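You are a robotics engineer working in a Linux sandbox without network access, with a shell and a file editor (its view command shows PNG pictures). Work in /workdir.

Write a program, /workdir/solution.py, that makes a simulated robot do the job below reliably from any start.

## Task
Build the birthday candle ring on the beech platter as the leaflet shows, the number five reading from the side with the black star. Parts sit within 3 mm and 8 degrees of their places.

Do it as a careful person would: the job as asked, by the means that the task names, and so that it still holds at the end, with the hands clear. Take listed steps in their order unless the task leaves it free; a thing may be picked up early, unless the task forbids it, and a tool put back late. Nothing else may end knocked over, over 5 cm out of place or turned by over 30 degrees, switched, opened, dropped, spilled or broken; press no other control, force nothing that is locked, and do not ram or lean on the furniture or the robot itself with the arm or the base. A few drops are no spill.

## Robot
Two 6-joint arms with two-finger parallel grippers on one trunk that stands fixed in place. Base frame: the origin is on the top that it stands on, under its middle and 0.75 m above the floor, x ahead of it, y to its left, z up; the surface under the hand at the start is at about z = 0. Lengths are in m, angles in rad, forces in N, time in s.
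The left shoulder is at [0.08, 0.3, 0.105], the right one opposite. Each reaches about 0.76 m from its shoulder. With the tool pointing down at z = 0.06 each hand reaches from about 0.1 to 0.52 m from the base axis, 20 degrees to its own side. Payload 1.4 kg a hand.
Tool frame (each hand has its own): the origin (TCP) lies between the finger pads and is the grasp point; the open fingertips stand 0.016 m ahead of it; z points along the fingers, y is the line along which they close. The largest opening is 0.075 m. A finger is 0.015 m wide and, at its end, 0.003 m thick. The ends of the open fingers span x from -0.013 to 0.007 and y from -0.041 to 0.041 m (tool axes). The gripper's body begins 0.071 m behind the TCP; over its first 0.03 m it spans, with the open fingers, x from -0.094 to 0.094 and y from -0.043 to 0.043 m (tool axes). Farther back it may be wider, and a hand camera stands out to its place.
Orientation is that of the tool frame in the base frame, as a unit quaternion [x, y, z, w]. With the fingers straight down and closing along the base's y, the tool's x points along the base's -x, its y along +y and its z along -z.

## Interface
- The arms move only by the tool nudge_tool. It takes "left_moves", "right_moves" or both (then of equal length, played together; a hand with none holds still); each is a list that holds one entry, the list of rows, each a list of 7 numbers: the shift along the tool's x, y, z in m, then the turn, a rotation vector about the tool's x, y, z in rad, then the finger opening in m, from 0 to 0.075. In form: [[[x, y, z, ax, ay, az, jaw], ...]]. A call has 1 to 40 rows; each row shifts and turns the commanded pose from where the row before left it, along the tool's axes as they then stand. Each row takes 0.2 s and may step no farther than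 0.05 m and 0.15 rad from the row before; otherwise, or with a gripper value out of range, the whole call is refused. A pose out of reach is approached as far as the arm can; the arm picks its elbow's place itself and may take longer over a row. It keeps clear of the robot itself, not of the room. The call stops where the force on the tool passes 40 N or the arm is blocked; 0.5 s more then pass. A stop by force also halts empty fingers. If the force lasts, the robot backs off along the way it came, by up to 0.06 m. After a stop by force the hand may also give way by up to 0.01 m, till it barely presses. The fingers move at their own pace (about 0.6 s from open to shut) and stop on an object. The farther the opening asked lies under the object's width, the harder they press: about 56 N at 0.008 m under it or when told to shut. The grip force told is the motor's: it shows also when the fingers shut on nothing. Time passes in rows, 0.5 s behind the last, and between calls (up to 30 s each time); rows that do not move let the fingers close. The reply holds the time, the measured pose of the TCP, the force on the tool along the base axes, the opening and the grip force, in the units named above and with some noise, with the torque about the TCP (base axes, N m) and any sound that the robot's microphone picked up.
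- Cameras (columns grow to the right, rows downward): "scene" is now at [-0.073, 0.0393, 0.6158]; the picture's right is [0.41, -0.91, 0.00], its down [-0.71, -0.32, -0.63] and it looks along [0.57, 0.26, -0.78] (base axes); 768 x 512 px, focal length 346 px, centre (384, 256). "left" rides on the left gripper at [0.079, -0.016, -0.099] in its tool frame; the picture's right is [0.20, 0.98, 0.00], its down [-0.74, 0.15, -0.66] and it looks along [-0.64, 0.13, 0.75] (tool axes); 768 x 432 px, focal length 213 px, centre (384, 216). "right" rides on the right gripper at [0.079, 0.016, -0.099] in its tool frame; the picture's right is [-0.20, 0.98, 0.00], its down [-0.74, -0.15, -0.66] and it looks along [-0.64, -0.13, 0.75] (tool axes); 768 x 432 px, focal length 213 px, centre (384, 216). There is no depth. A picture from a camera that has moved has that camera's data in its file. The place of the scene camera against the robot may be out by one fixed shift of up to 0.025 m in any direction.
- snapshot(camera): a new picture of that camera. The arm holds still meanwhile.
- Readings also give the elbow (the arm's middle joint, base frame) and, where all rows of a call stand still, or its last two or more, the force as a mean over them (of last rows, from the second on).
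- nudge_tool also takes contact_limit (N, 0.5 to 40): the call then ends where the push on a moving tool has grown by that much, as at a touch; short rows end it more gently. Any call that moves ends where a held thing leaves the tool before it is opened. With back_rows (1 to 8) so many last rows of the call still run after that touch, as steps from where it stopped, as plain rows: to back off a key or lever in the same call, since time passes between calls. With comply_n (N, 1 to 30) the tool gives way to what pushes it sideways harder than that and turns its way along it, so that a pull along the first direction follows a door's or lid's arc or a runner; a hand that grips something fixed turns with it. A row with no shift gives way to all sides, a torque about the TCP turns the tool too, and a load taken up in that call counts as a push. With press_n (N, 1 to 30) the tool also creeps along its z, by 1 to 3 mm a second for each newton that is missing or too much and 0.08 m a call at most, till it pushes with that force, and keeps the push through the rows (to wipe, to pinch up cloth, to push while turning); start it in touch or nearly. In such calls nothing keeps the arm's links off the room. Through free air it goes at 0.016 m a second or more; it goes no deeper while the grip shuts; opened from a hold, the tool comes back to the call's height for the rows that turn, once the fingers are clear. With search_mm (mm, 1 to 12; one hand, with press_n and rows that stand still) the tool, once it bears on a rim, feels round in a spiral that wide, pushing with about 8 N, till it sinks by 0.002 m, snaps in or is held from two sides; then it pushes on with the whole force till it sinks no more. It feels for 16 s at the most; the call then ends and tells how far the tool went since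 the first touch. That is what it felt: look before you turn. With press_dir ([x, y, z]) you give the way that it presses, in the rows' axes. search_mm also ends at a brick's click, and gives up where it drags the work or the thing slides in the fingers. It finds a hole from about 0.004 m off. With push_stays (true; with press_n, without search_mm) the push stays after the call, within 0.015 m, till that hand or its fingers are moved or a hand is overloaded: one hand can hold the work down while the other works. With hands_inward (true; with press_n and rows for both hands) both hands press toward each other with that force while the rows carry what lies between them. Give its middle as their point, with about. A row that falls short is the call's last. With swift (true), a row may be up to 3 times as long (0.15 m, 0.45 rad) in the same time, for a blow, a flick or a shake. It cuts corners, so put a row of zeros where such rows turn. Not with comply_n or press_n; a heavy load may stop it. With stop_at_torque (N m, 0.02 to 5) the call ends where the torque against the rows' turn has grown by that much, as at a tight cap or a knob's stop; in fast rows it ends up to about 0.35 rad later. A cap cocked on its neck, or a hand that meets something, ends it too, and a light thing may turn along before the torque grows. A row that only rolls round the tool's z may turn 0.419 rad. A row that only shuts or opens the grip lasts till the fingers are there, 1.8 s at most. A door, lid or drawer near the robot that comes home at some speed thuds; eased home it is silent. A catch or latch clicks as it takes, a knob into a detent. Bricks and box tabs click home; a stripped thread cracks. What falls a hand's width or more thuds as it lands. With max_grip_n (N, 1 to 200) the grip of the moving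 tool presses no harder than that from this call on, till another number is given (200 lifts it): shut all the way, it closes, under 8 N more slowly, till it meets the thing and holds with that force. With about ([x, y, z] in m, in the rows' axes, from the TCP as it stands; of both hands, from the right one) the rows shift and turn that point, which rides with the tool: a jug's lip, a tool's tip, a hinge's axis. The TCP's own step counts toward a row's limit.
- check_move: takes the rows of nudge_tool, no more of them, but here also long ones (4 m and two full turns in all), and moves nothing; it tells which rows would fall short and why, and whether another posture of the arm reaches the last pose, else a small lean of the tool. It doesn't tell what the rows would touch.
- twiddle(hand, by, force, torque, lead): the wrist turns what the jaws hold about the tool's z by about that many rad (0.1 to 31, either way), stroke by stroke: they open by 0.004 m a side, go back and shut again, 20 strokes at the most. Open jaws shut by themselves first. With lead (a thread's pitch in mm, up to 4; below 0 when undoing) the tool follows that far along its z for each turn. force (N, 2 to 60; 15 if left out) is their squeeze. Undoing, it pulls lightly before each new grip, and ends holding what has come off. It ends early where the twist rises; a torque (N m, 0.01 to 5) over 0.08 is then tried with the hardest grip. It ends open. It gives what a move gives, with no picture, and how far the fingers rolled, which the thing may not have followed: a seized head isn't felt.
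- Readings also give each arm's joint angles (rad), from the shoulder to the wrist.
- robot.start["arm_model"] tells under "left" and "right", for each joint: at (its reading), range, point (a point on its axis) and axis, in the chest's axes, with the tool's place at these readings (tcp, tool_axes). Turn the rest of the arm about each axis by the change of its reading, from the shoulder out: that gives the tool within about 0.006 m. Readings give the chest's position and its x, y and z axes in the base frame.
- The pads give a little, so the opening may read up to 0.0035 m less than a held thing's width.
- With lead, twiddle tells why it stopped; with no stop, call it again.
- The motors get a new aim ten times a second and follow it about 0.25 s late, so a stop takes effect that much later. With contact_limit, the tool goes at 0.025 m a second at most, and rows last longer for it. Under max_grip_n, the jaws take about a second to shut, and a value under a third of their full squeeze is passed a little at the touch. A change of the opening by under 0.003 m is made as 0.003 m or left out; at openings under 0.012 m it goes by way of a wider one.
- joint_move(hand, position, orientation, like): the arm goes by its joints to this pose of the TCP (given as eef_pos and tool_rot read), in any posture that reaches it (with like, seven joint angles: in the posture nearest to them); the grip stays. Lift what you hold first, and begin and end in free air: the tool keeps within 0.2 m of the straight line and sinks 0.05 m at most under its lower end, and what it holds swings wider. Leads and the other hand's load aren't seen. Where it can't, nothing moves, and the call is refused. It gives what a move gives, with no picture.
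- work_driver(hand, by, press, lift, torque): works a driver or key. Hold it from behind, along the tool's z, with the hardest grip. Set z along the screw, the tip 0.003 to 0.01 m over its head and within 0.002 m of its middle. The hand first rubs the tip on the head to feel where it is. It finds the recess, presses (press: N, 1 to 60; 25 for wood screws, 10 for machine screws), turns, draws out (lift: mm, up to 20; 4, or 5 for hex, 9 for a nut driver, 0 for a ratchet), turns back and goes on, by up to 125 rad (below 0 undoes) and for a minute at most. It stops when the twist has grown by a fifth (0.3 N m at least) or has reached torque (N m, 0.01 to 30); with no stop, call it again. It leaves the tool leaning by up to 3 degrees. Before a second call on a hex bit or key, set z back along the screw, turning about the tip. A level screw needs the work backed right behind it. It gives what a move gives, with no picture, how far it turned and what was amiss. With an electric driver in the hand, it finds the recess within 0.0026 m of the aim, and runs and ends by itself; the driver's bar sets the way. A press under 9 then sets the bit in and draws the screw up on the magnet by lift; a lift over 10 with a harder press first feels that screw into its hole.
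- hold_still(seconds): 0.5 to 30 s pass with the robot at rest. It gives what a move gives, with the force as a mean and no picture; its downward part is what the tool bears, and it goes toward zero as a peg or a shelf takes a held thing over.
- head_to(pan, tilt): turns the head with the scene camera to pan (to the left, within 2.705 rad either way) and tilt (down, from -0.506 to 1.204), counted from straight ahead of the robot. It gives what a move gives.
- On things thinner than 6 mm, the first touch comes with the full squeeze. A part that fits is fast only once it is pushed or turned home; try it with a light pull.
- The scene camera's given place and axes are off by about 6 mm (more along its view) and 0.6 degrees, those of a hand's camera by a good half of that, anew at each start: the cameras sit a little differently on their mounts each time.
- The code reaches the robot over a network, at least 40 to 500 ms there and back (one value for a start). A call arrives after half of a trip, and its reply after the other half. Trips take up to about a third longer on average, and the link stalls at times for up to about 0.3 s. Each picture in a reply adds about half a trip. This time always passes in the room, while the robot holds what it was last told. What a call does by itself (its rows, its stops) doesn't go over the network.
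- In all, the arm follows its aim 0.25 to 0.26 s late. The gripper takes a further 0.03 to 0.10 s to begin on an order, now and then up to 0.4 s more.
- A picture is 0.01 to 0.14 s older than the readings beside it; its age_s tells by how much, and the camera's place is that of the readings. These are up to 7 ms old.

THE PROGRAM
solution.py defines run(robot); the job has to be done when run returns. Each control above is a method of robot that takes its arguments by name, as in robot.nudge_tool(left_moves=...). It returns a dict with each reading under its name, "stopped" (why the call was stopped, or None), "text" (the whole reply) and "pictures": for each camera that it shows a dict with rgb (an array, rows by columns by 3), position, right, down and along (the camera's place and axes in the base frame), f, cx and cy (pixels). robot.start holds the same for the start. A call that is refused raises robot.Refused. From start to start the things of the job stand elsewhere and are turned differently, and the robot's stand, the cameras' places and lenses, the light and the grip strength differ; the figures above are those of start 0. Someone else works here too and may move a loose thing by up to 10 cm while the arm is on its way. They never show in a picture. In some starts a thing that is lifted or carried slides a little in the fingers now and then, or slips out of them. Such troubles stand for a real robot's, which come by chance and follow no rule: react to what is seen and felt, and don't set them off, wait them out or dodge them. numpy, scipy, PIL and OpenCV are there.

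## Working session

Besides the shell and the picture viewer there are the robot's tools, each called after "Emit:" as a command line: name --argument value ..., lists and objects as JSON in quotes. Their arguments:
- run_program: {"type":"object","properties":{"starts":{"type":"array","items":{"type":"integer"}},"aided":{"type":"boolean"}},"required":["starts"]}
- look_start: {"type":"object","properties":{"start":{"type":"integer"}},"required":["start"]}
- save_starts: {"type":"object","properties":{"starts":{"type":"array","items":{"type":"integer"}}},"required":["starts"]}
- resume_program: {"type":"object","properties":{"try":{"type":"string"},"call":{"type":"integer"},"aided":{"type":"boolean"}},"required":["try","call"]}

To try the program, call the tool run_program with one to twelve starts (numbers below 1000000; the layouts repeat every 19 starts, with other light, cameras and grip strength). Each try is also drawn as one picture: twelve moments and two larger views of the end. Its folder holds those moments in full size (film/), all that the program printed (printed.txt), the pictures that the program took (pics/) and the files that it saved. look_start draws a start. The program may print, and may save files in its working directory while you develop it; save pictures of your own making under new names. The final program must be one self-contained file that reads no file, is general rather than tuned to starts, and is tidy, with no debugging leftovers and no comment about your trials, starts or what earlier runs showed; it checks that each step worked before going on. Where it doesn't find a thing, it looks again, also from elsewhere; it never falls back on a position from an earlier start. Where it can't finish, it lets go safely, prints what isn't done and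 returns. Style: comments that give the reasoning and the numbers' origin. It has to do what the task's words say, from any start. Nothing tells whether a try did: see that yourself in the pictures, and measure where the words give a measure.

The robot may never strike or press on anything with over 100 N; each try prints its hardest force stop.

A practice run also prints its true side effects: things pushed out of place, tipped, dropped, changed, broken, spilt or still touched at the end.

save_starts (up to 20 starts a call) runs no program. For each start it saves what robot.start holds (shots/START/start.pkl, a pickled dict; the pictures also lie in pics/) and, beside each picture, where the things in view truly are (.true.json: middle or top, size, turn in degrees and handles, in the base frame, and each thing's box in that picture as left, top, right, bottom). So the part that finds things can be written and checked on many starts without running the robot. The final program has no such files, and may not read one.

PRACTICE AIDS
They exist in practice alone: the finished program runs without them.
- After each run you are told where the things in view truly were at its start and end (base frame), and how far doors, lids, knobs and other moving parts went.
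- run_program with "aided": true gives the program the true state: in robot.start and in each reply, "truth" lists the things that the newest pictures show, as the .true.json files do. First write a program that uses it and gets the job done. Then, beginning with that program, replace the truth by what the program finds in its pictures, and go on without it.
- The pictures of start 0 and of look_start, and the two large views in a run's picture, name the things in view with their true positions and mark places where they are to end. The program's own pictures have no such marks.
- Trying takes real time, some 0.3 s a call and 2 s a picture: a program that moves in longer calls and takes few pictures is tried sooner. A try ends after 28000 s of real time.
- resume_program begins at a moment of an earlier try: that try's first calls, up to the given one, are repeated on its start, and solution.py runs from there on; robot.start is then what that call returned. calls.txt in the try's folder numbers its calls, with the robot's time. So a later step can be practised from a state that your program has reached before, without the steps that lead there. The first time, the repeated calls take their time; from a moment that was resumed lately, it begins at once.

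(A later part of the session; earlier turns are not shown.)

```bash
cd /workdir; sed -n '208,226p' runs/013_start57/log.txt | cut -c1-420; grep -n "^14[5-9]\|^15[01]" runs/013_start57/calls.txt | cut -c1-400; echo; grep -n "" runs/013_start60/log.txt | sed -n '/TAKE yellow/,/no free/p' | grep -v "rows1 " | cut -c1-200
```

```text
  PUSH off(tool x,y) 0.11 0.14 h 6.9 rot [ 0.  -0.  -0.1]
   c141 t253 l rows5 {'press_n': 6} tool[ 55.1 -61.2  49.4] foot[ 53.3 -53.7  28.3] gap34.2 F[ 1.7 -2.  11.2]  
   c142 t255 l rows6 {'press_n': 14} tool[ 55.  -61.3  48.8] foot[ 53.1 -53.8  27.7] gap34.2 F[ 0.5 -1.3 13.9]  
   c143 t256 l rows1  tool[ 55.  -61.5  49.6] foot[ 53.2 -54.1  28.5] gap34.2 F[-4.4  2.7  3.4]  
  PUSHED True off(tool x,y) -0.56 0.21 h -0.7 rot [-0.3 -0.1 -0. ]
RELEASE held-home [-0.5 -0.2 -0.7] [-0.3 -0.1 -0. ]
   c144 t258 l rows2  tool[ 55.8 -61.8  48.1] gap45.0 F[-0.4 -0.7  1.7]  
   c145 t259 l rows4  tool[ 55.6 -61.5  70.5] gap45.0 F[-0.3  0.5 -2.1]  
  look c146 p40 sup0.74 n2061 blur1.00 trim [0.3 0.3 0.4] [-0.1 -0.   0.1] cpu0.4 
  easure_carrier platter [-0.  0.  0.] [ 0.  0. -0.] sup 0.68 n 721 at [-0. -0.  0.] tilt 0.0
  released yellow quarter [('0.86', '[ 0.3 -0.2  0.1] [-1.1 -0.6 -0.1]'), ('0.82', '[ 0.2 -0.1  0. ] [-0.1 -0.  -0. ]')]
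TAKE blue quarter [  92.8 -235.3   19.7] -> blue quarter left cost 1.9 tooltilt 15 spot [ 0.   0.  11.5] grip [ 7.  0. 10.] cpu 54
   c147 t266 l rows28  tool[ 104.3 -228.3   55.2] gap45.0 F[ 1.9 -1.  -2.4]  
  look c148 p41 sup0.74 n1379 blur1.01 trim [-3.   4.2 -2.2] [ 0.4 -0.2 -0. ] cpu0.4 
  easure blue quarter [-0.2  0.3  0.3] [ 0.  -0.  -0.2] sup 0.83 0.84 0.84 0.84 0.83 0.84 0.84 0.84 n 344 at [  95. -235.   11.] tilt 0.0
!! blue quarter: out of reach
   c149 t269 l rows8  tool[ 116.7 -244.    55.2] gap45.0 F[ 1.5 -1.1 -3.4] stopped in row 5 (left hand): the force on the tool passed its limit at 47 N (the readings are from after the  
TAKE blue quarter [  92.6 -235.    20. ] -> blue quarter left cost 1.7 tooltilt 15 spot [ 0.   0.  11.5] grip [ 7.  0. 10.] cpu 54
!! blue quarter: no free way
145:145 259.0 s nudge_tool
146:146 259.2 s snapshot
147:147 266.4 s nudge_tool
148:148 266.6 s snapshot
149:149 269.4 s nudge_tool
150:150 271.3 s nudge_tool
151:151 273.4 s nudge_tool

108:TAKE yellow quarter [ 92.6 235.3  19.9] -> yellow quarter left cost 1.5 tooltilt 15 spot [ 0.   0.  11.5] grip [ 7.  0. 10.] cpu 27
109:   c69 t140 l rows31  tool[103.1 230.5  56.5] gap44.9 F[7.1 3.5 1.8]  
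110:  look c70 p19 sup0.80 n1133 blur0.94 trim [ 0.5 -0.7 -0.3] [-0.5 -0.3 -0.1] cpu0.3 
111:  easure yellow quarter [-0.1 -0.6  0.2] [-0.1 -0.  -0.1] sup 0.81 0.81 0.81 0.81 0.81 0.81 0.81 0.81 n 397 at [ 94.9 234.7  11.1] tilt 0.1
113:   c72 t144 l rows5 {'contact_limit': 10} tool[102.7 231.6  35.4] gap44.9 F[1.4 1.1 1.7]  
116:   c75 t147 l rows3 {'max_grip_n': 60} tool[101.9 232.2  31.7] gap34.2 F[-4.7 -3.4 -0.1]  
117:  look c76 p20 sup0.83 n771 blur0.95 trim [ 0.  -0.9 -0.3] [-0.3 -0.3 -0.1] cpu0.2 
118:  STAND   yellow quarter [0.2 0.5 0. ] [ 0.3 -0.1  0.1] sup 0.65 0.65 n 415 at [ 95.1 235.2  11.2] tilt 0.4
119:   c77 t149 l rows5  tool[101.2 232.   53.5] foot[ 94.4 235.1  32.7] gap34.2 F[ 0.7  0.6 -2.5]  
120:PUT yellow quarter [ 53.6 -53.6  29.2] rim 34.2
121:   c78 t154 l rows19  tool[ 54.1 -58.7  78.2] foot[ 51.5 -51.8  57.4] gap34.2 F[-0.7 -0.5  1.5]  
122:  look c79 p21 sup0.73 n1389 blur0.92 trim [-0.  -0.7  0.6] [ 0.  -0.1 -0.2] cpu0.4 
123:  air   yellow quarter [0. 0. 0.] [-0. -0. -0.] sup 0.69 0.69 n 413 at [ 51.7 -52.4  57.7] tilt 0.2
124:  easure_carrier platter [-0. -0.  0.] [0.  0.  0.1] sup 0.70 n 659 at [-0.1  0.2  0. ] tilt 0.0
127:   c82 t158 l rows4 {'contact_limit': 10} tool[ 55.7 -59.9  61. ] foot[ 53.2 -52.9  40.2] gap34.2 F[-1.8  0.2  5.7]  
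136:  look c91 p22 sup0.70 n1355 blur0.92 trim [ 0.4 -0.2  3.9] [ 0.1 -0.6 -0.2] cpu0.3 
137:  air   yellow quarter [1.1 1.1 1.3] [ 4.4 -4.3  0. ] sup 0.22 0.73 n 413 at [ 55.1 -51.8  40.5] tilt 6.6
138:  easure_carrier platter [-0.   0.1  0. ] [0.  0.  0.1] sup 0.67 n 617 at [-0.1  0.3  0. ] tilt 0.0
139:   c92 t168 l rows2  tool[ 56.3 -60.5  57.6] foot[ 53.4 -53.8  37.6] gap34.5 F[-2.2 -3.  26.1]  
147:  look c100 p23 sup0.68 n1389 blur0.92 trim [2.1 0.4 6.5] [ 0.1 -1.1 -0.2] cpu0.4 
148:  air   yellow quarter [1.4 1.5 0.2] [ 4.9 -4.9  0.2] sup 0.22 0.62 n 382 at [ 56.2 -51.2  39.2] tilt 6.9
149:  easure_carrier platter [0.1 0.1 0. ] [0.  0.  0.1] sup 0.66 n 647 at [-0.   0.4  0. ] tilt 0.0
150:   c101 t177 l rows2  tool[ 57.5 -59.1  59.6] foot[ 54.3 -52.7  39.5] gap34.5 F[-4.8 -3.4 36.4]  
152:!! yellow quarter: the hand met something
153:   c103 t180 l rows8  tool[ 58.5 -59.  126.3] foot[ 55.2 -52.6 106.2] gap34.2 F[-0.6 -1.  -2.3]  
154:PUT top [ 94.9 234.7  11.1] rim 11.1
155:   c104 t184 l rows17  tool[100.1 233.3  58.1] foot[ 93.4 235.6  37.9] gap34.2 F[-5.1 -4.5 -1.9]  
156:  look c105 p24 sup0.84 n861 blur0.92 trim [-1.   0.6 -0.7] [-0.2 -0.1  0.1] cpu0.2 
157:  air   yellow quarter [ 0.   1.4 -0.2] [ 5.6 -0.  -0.4] sup 0.31 0.66 n 394 at [ 92.5 237.8  36.7] tilt 5.7
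158:   c106 t187 l rows4  tool[102.6 232.9  56.3] foot[ 95.7 234.5  35.7] gap34.2 F[-6.2 -6.9 -2.4]  
159:  look c107 p25 sup0.84 n918 blur0.92 trim [ 0.3 -0.1 -0.8] [-0.1 -0.2 -0.1] cpu0.3 
160:  air   yellow quarter [-0.  0. -0.] [-0. -0. -0.] sup 0.66 0.66 n 396 at [ 96.3 234.8  34.9] tilt 0.2
162:   c109 t190 l rows5 {'contact_limit': 10} tool[100.8 232.3  46.5] foot[ 93.9 233.8  25.9] gap34.2 F[ 0.5  0.2 -2.6] stopped in row 3 (left hand): the force on the tool changed by as much as was a
163:   c110 t191 l rows3 {'contact_limit': 10} tool[102.1 233.3  37.6] foot[ 95.3 234.8  17. ] gap34.2 F[1.4 0.1 0.7]  
172:  look c119 p26 sup0.85 n828 blur0.91 trim [ 0.5 -0.4 -0.8] [-0.2 -0.1 -0.1] cpu0.2 
173:  air   yellow quarter [0. 0. 0.] [ 0. -0.  0.] sup 0.69 0.69 n 396 at [ 95.6 234.9  12.6] tilt 0.1
182:  look c128 p27 sup0.85 n829 blur0.91 trim [ 0.5 -0.4 -0.7] [-0.2 -0.1 -0.1] cpu0.3 
183:  air   yellow quarter [ 0. -0.  0.] [ 0. -0. -0.] sup 0.69 0.69 n 397 at [ 94.9 234.6  12.2] tilt 0.3
184:  PUSH off(tool x,y) -0.17 -0.02 h 1.0 rot [ 0.  -0.2 -0. ]
185:   c129 t209 l rows4 {'press_n': 6} tool[101.3 232.7  30.8] foot[ 94.7 234.4  10.2] gap34.2 F[4.1 5.1 5.5]  
187:  PUSHED True off(tool x,y) -0.43 0.33 h -0.7 rot [-0.  -0.2 -0. ]
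188:RELEASE held-home [-0.3 -0.4 -0.7] [-0.  -0.2 -0. ]
189:   c131 t212 l rows2  tool[101.4 232.5  29.8] gap45.2 F[-5.4 -4.7 -0.3]  
190:   c132 t213 l rows4  tool[101.8 232.8  54.2] gap45.2 F[-7.5 -7.7 -1.7]  
191:  look c133 p28 sup0.81 n1182 blur0.92 trim [ 0.8 -0.1 -0.6] [-0.1 -0.1 -0. ] cpu0.3 
192:  easure yellow quarter [ 0.  -0.2 -0.3] [-0.1  0.1 -0.3] sup 0.87 0.88 0.88 0.88 0.87 0.89 0.88 0.88 n 402 at [ 94.9 234.5  10.9] tilt 0.1
193:  released top [('0.88', '[ 0.  -0.2 -0.3] [-0.1  0.1 -0.3]'), ('0.88', '[ 0.  -0.2 -0.3] [-0.1  0.1 -0.3]')]
194:   c134 t217 l rows13  tool[166.7 293.7 120.6] gap45.2 F[-2.6 -2.8  0.2]  
195:TAKE yellow quarter [ 92.5 234.5  19.9] -> yellow quarter left cost 1.5 tooltilt 15 spot [ 0.   0.  11.5] grip [ 7.  0. 10.] cpu 31
196:!! yellow quarter: no free way
198:TAKE yellow quarter [ 92.5 234.5  19.9] -> yellow quarter left cost 1.5 tooltilt 15 spot [ 0.   0.  11.5] grip [ 7.  0. 10.] cpu 32
199:!! yellow quarter: no free way
200:TAKE yellow quarter [ 92.5 234.5  19.9] -> yellow quarter left cost 1.5 tooltilt 15 spot [ 0.   0.  11.5] grip [ 7.  0. 10.] cpu 33
201:!! yellow quarter: no free way
202:TAKE yellow quarter [ 92.5 234.5  19.9] -> yellow quarter left cost 1.5 tooltilt 15 spot [ 0.   0.  11.5] grip [ 7.  0. 10.] cpu 34
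203:!! yellow quarter: no free way
204:TAKE yellow quarter [ 92.5 234.5  19.9] -> yellow quarter left cost 1.5 tooltilt 15 spot [ 0.   0.  11.5] grip [ 7.  0. 10.] cpu 34
205:!! yellow quarter: no free way
206:TAKE yellow quarter [ 92.5 234.5  19.9] -> yellow quarter left cost 1.5 tooltilt 15 spot [ 0.   0.  11.5] grip [ 7.  0. 10.] cpu 35
207:!! yellow quarter: no free way
208:TAKE yellow quarter [ 92.5 234.5  19.9] -> yellow quarter left cost 1.5 tooltilt 15 spot [ 0.   0.  11.5] grip [ 7.  0. 10.] cpu 36
209:!! yellow quarter: no free way
210:TAKE yellow quarter [ 92.5 234.5  19.9] -> yellow quarter left cost 1.5 tooltilt 15 spot [ 0.   0.  11.5] grip [ 7.  0. 10.] cpu 36
211:!! yellow quarter: no free way
212:TAKE yellow quarter [ 92.5 234.5  19.9] -> yellow quarter left cost 1.5 tooltilt 15 spot [ 0.   0.  11.5] grip [ 7.  0. 10.] cpu 37
213:!! yellow quarter: no free way
214:TAKE yellow quarter [ 92.5 234.5  19.9] -> yellow quarter left cost 1.5 tooltilt 15 spot [ 0.   0.  11.5] grip [ 7.  0. 10.] cpu 37
215:!! yellow quarter: no free way
216:TAKE yellow quarter [ 92.5 234.5  19.9] -> yellow quarter left cost 1.5 tooltilt 15 spot [ 0.   0.  11.5] grip [ 7.  0. 10.] cpu 38
217:!! yellow quarter: no free way
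218:TAKE yellow quarter [ 92.5 234.5  19.9] -> yellow quarter left cost 1.5 tooltilt 15 spot [ 0.   0.  11.5] grip [ 7.  0. 10.] cpu 38
219:!! yellow quarter: no free way
220:TAKE yellow quarter [ 92.5 234.5  19.9] -> yellow quarter left cost 1.5 tooltilt 15 spot [ 0.   0.  11.5] grip [ 7.  0. 10.] cpu 39
221:!! yellow quarter: no free way
```

View /workdir/runs/013_start57/film.png

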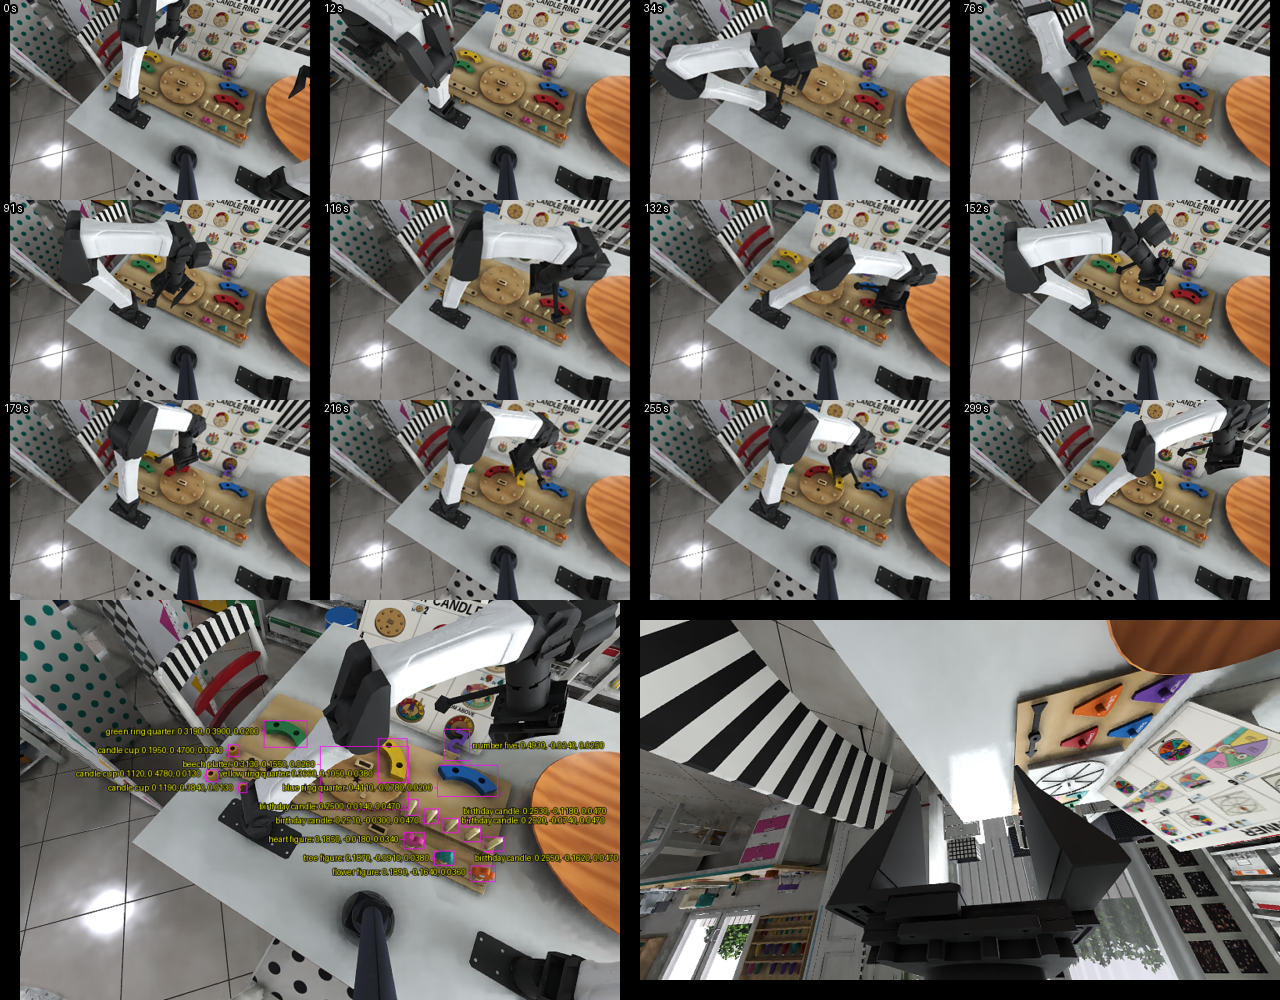

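```bash
cd /workdir; for s in 58 59 68; do echo == $s; grep -n -B9 -A0 "doesn't stand" runs/013_start$s/log.txt | grep -v "rows\|PUSHED" | cut -c1-190 | head -16; grep -A40 "doesn't stand" runs/013_start$s/log.txt | grep "found\|missing" | head -6; done; grep "released" runs/013_start5[89]/log.txt runs/013_start68/log.txt | grep -v "rack\|top" | sed 's/.*released//' | cut -c1-100
```

```text
== 58
683-RELEASE held-home [-1.7 -0.1 -1.8] [ 0.7  0.2 -0. ]
686-  look c501 p92 sup0.50 n2368 blur1.39 trim [ 1.4 -0.4  0.8] [ 0.2 -0.2 -0.2] cpu0.5 
687-  easure_carrier yellow quarter [0. 0. 0.] [ 0.  0. -0.] sup 0.24 0.24 n 325 at [ 54.8 -53.1  29.2] tilt 0.0
688-LOSE cup [ 33.2 -76.3  50.3] None
689-  released cup at -67.5 degrees [('0.24', '[20.1 22.2 -8. ] [-0.  -0.   6.6]'), ('0.21', '[-0.  -0.   0.5] [ 0.1 -0.1  3.9]')]
690:!! cup at -67.5 degrees: the cup at -67.5 degrees doesn't stand as it should
  found cup [ 31.9 -77.3  60.5] tilt 180 yaw -173 sup 0.52 paint 0.50 None
  still missing [] leaflet [179.   -5.5] cpu 4
== 59
601-RELEASE held-home [0.1 1.6 0.2] [ 0.3 -0.2 -0.2]
604-  look c416 p80 sup0.52 n1749 blur1.06 trim [ 0.7  0.2 -0.1] [0.3 0.3 0.1] cpu0.3 
605-  easure_carrier green quarter [ 0.9 -0.1  0. ] [ 0.   0.  -0.2] sup 0.32 0.16 n 157 at [-52.6 -53.5  29.2] tilt 0.0
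606-LOSE cup [-75.  -32.5  50.3] None
607-  released cup at -157.5 degrees [('0.16', '[ 22.  -21.1  -8. ] [ -0.   -0.  -55.4]'), ('0.38', '[-0.   0.1 -2.4] [ 0.3 -0.3 -0.3]')]
608:!! cup at -157.5 degrees: the cup at -157.5 degrees doesn't stand as it should
--
1477-RELEASE held-home [ 0.8 -0.1 -0.5] [ 0.4  0.1 -0.2]
1480-  look c1054 p179 sup0.48 n1353 blur1.09 trim [ 0.1  0.8 -0.8] [-0.1 -0.4  0.1] cpu0.5 
1481-  easure_carrier cup [-1.7 -0.3  0. ] [-0.   0.  -0.1] sup 0.30 0.18 n 45 at [ 29.3 -76.8  37.2] tilt 0.0
1482-LOSE candle [ 31.  -76.5  86.7] None
1483-  released candle in the cup at -67.5 degrees [('0.18', '[ -1.8  -0.3 -12. ] [ -0.   -0.  -96.4]'), ('0.19', '[-0.1  0.5 -0.9] [1.4 0.2 0.1]')]
1484:!! candle in the cup at -67.5 degrees: the candle in the cup at -67.5 degrees doesn't stand as it should
  found cup [-73.6 -31.4  50.3] tilt 0 yaw 3 sup 0.54 paint 0.55 cup at -157.5 degrees
  still missing [] leaflet [198.5 -67.5] cpu 3
  found candle [ 28.8 -74.9  86.7] tilt 0 yaw -88 sup 0.45 paint 0.72 None
  still missing [] leaflet [198.5 -67.5] cpu 3
== 68
602-RELEASE held-home [-0.4 -0.7  0.5] [-0.9 -0.3  0.4]
605-  look c423 p77 sup0.74 n2303 blur0.88 trim [ 0.5  0.5 -0.6] [-0.  -0.2 -0.2] cpu0.4 
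606-  easure_carrier green quarter [ 0.6 -0.7  0. ] [ 0.  -0.   0.8] sup 0.71 0.38 n 305 at [-51.9 -55.2  29.2] tilt 0.0
607-LOSE cup [-75.3 -32.9  50.3] None
608-  released cup at -157.5 degrees [('0.38', '[ 23.3 -22.4  -8. ] [ -0.   -0.  106.5]'), ('0.81', '[-0.1 -0.1  4.3] [0.4 0.5 0.2]')]
609:!! cup at -157.5 degrees: the cup at -157.5 degrees doesn't stand as it should
--
854-RELEASE held-home [-2.   1.5 -0.7] [0.2 0.1 0.1]
857-  look c602 p107 sup0.58 n1596 blur0.91 trim [ 0.6  0.1 -0.3] [ 0.  -0.2 -0.1] cpu0.3 
858-  easure_carrier green quarter [4.3 1.2 0. ] [ 0.  -0.  -0.1] sup 0.30 0.16 n 181 at [-49.  -53.2  29.2] tilt 0.0
859-LOSE cup [-75.2 -33.8  50.3] None
860-  released cup at -157.5 degrees [('0.16', '[ 25.5 -20.4  -8. ] [   0.     0.  -149.7]'), ('0.24', '[0.  0.2 1.2] [-0.2 -0.4 -1.4]')]
861:!! cup at -157.5 degrees: the cup at -157.5 degrees doesn't stand as it should
  found cup [-76.4 -32.6  50.4] tilt 0 yaw -0 sup 0.81 paint 0.34 None
  still missing ['tree'] leaflet [182.4 -12.9] cpu 5
  found cup [-73.2 -32.9  50.2] tilt 1 yaw 1 sup 0.45 paint 0.66 None
  found tree [-131.8 -243.1   36.9] tilt 0 yaw -180 sup 0.76 paint 0.86 None
  still missing [] leaflet [182.4 -12.9] cpu 4
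 red quarter [('0.77', '[-0.3  0.3 -0.2] [ 0.6 -0.2  0.7]'), ('0.76', '[-0.4  0.3 -0. ] [0.3 0.1 0.7
 yellow quarter [('0.81', '[ 0.1 -0.8  0.3] [-1.5 -0.6 -0.2]'), ('0.74', '[ 0.1 -0.4  0. ] [-0.4 -0.
 blue quarter [('0.78', '[ 0.  -0.7 -0. ] [-0.7 -0.3 -0.1]'), ('0.76', '[ 0.  -0.6  0. ] [-0.2  0.  
 green quarter [('0.72', '[0.3 0.  0.2] [ 0.  -0.5  0.3]'), ('0.72', '[ 0.3 -0.   0. ] [-0.1 -0.2  0
 five [('0.57', '[-0.3 -0.1  0. ] [-0.   0.4 -0.4]'), ('0.58', '[ 0.2 -0.1  0. ] [-0.   0.  -0.8]')]
 cup at 22.5 degrees [('0.80', '[-0.4 -0.4  0.5] [ 0.2 -0.1  0.1]'), ('0.81', '[-0.6 -0.3  0. ] [-0.
 cup at -22.5 degrees [('0.62', '[ 0.1  0.  -0.6] [-0.5  0.2 -0.3]'), ('0.60', '[ 0.2 -0.1 -0. ] [-0
 cup at 67.5 degrees [('0.79', '[-0.4 -0.2 -0.1] [ 0.2  1.  -0.2]'), ('0.75', '[-0.  -0.3  0. ] [-0.
 cup at -67.5 degrees [('0.24', '[20.1 22.2 -8. ] [-0.  -0.   6.6]'), ('0.21', '[-0.  -0.   0.5] [ 0
 red quarter [('0.82', '[-0.2  0.1 -0.2] [ 0.2 -0.1  0.3]'), ('0.82', '[-0.3  0.1 -0. ] [0.1 0.1 0.2
 yellow quarter [('0.82', '[ 0.2 -0.5 -0. ] [-1.3 -0.8 -0.9]'), ('0.77', '[ 0.  -0.3  0. ] [-0.2 -0.
 blue quarter [('0.82', '[-0.2 -0.  -0. ] [-0.5 -0.4  0.1]'), ('0.81', '[-0.3  0.  -0. ] [-0.1 -0.1 
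 green quarter [('0.77', '[ 0.1 -0.  -0. ] [ 0.4 -0.1 -0.1]'), ('0.77', '[ 0.2 -0.1 -0. ] [ 0.1  0. 
 five [('0.64', '[-0.4  0.5  0.1] [ 0.5  0.  -0.1]'), ('0.64', '[-0.5  0.3  0. ] [ 0.   0.1 -0.1]')]
 cup at 22.5 degrees [('0.88', '[-0.5  0.1 -0.1] [-0.3 -0.9 -0.2]'), ('0.89', '[-0.9  0.3  0. ] [-0.
 cup at -22.5 degrees [('0.74', '[-0.3 -0.1 -0.7] [ 0.5 -0.7 -0.5]'), ('0.73', '[-0.4 -0.6 -0. ] [ 0
 cup at 67.5 degrees [('0.84', '[-0.4 -0.1 -0.2] [ 0.6 -0.1 -0.4]'), ('0.84', '[-0.5 -0.4  0. ] [ 0.
 cup at -67.5 degrees [('0.78', '[-0.1 -0.  -0.7] [-0.2  0.2 -0.4]'), ('0.77', '[-0.   0.5 -0. ] [-0
 cup at -157.5 degrees [('0.16', '[ 22.  -21.1  -8. ] [ -0.   -0.  -55.4]'), ('0.38', '[-0.   0.1 -2
 flower at 157.5 degrees [('0.52', '[0.  0.1 0.3] [ 0.7 -1.   0.4]'), ('0.54', '[-0.7 -0.4 -0. ] [ 0
 tree at -112.5 degrees [('0.50', '[-0.1  0.2  0.9] [ 0.7 -1.1 -2.9]'), ('0.50', '[-1.2  0.3  0. ] [
 heart at 112.5 degrees [('0.47', '[-0.7  0.3 -1. ] [ 0.7  2.2 -0.8]'), ('0.38', '[-1.2  0.1 -0. ] [
 candle in the cup at 22.5 degrees [('0.92', '[-0.  0. -1.] [-0.9 -0.3 -3.8]'), ('0.84', '[-0.3  0.8
 candle in the cup at -22.5 degrees [('0.85', '[ 0.2 -0.5 -0.7] [-0.2 -0.1  1.7]'), ('0.83', '[-0.1 
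 candle in the cup at 67.5 degrees [('0.96', '[ 0. -0. -0.] [0.  0.  0.3]'), ('0.96', '[ 0.  -0.1 -0
 candle in the cup at -67.5 degrees [('0.18', '[ -1.8  -0.3 -12. ] [ -0.   -0.  -96.4]'), ('0.19', '
 red quarter [('0.79', '[-0.1  0.2 -0.3] [-0.   0.   1.1]'), ('0.79', '[-0.2  0.2 -0. ] [0.1 0.1 1. 
 yellow quarter [('0.83', '[ 0.1 -0.6 -0. ] [-1.1 -0.7  0.1]'), ('0.80', '[-0.1 -0.4  0. ] [-0.  -0.
 blue quarter [('0.81', '[-0.2 -0.3 -0.1] [-0.5 -0.4  0.5]'), ('0.80', '[-0.3 -0.3 -0. ] [-0.1 -0.1 
 green quarter [('0.72', '[-0.2  0.1  0.3] [-0.2 -0.2 -1.1]'), ('0.77', '[ 0.  -0.1  0. ] [ 0.2 -0. 
 five [('0.75', '[-0.3 -0.3  0.1] [-0.1  0.2 -0.2]'), ('0.75', '[-0.2 -0.2  0. ] [-0.   0.1 -0.2]')]
 cup at 22.5 degrees [('0.90', '[-0.3  0.1 -0.2] [-0.2 -0.5 -0. ]'), ('0.90', '[-0.5  0.3  0. ] [-0.
 cup at -22.5 degrees [('0.77', '[ 0.2  0.2 -1.1] [-0.4  0.2 -0. ]'), ('0.78', '[-0.  1. -0.] [-0.  
 cup at 67.5 degrees [('0.85', '[ 0.   0.3 -0.2] [-0.2  0.2 -0.1]'), ('0.85', '[0.  0.4 0. ] [-0.   
 cup at -67.5 degrees [('0.86', '[ 0.1 -0.3  0.1] [ 0.   0.6 -0.3]'), ('0.86', '[ 0.4 -0.3  0. ] [-0
 cup at -157.5 degrees [('0.38', '[ 23.3 -22.4  -8. ] [ -0.   -0.  106.5]'), ('0.81', '[-0.1 -0.1  4
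 cup at -157.5 degrees [('0.16', '[ 25.5 -20.4  -8. ] [   0.     0.  -149.7]'), ('0.24', '[0.  0.2 1
```

```bash
cd /workdir; wc -l src/*.py dev/*.py; ls runs
```

```text
   163 src/10_kin.py
   195 src/20_shapes.py
   244 src/30_models.py
   209 src/40_vision.py
   230 src/45_finding.py
    76 src/50_calibration.py
   194 src/60_arm.py
   269 src/65_cell.py
   137 src/70_planning.py
   282 src/80_handling.py
    11 src/90_run.py
    48 dev/ba.py
    51 dev/ba2.py
    73 dev/ba3.py
    49 dev/ba4.py
     7 dev/chk.py
    91 dev/debug.py
     6 dev/ed.py
    25 dev/err.py
    38 dev/fing.py
     7 dev/fric.py
   103 dev/geo.py
    10 dev/grip.py
    28 dev/head0.py
    24 dev/head1.py
    17 dev/hy1.py
    15 dev/hy2.py
    26 dev/hy3.py
    18 dev/hyst_run.py
    16 dev/lay.py
     9 dev/leaf.py
    70 dev/lib.py
     9 dev/mont.py
    12 dev/summ.py
    28 dev/survey_run.py
    23 dev/t1.py
    22 dev/t10.py
     9 dev/t11.py
    18 dev/t2.py
    14 dev/t3.py
     8 dev/t4.py
    13 dev/t5.py
    21 dev/t6.py
    32 dev/t7.py
    13 dev/t8.py
     4 dev/t9.py
    13 dev/z1.py
  2980 total
002_start1
003_start7
004_start7
005_start2
005_start9
006_start7
007_start12
007_start2
008_start19
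008_start20
009_start21
009_start22
009_start23
009_start24
009_start25
009_start26
009_start27
009_start28
009_start29
010_start30
010_start31
010_start32
010_start33
010_start34
010_start35
010_start36
010_start37
011_start40
012_start42
012_start47
012_start50
013_start57
013_start58
013_start59
013_start60
013_start64
013_start68
```

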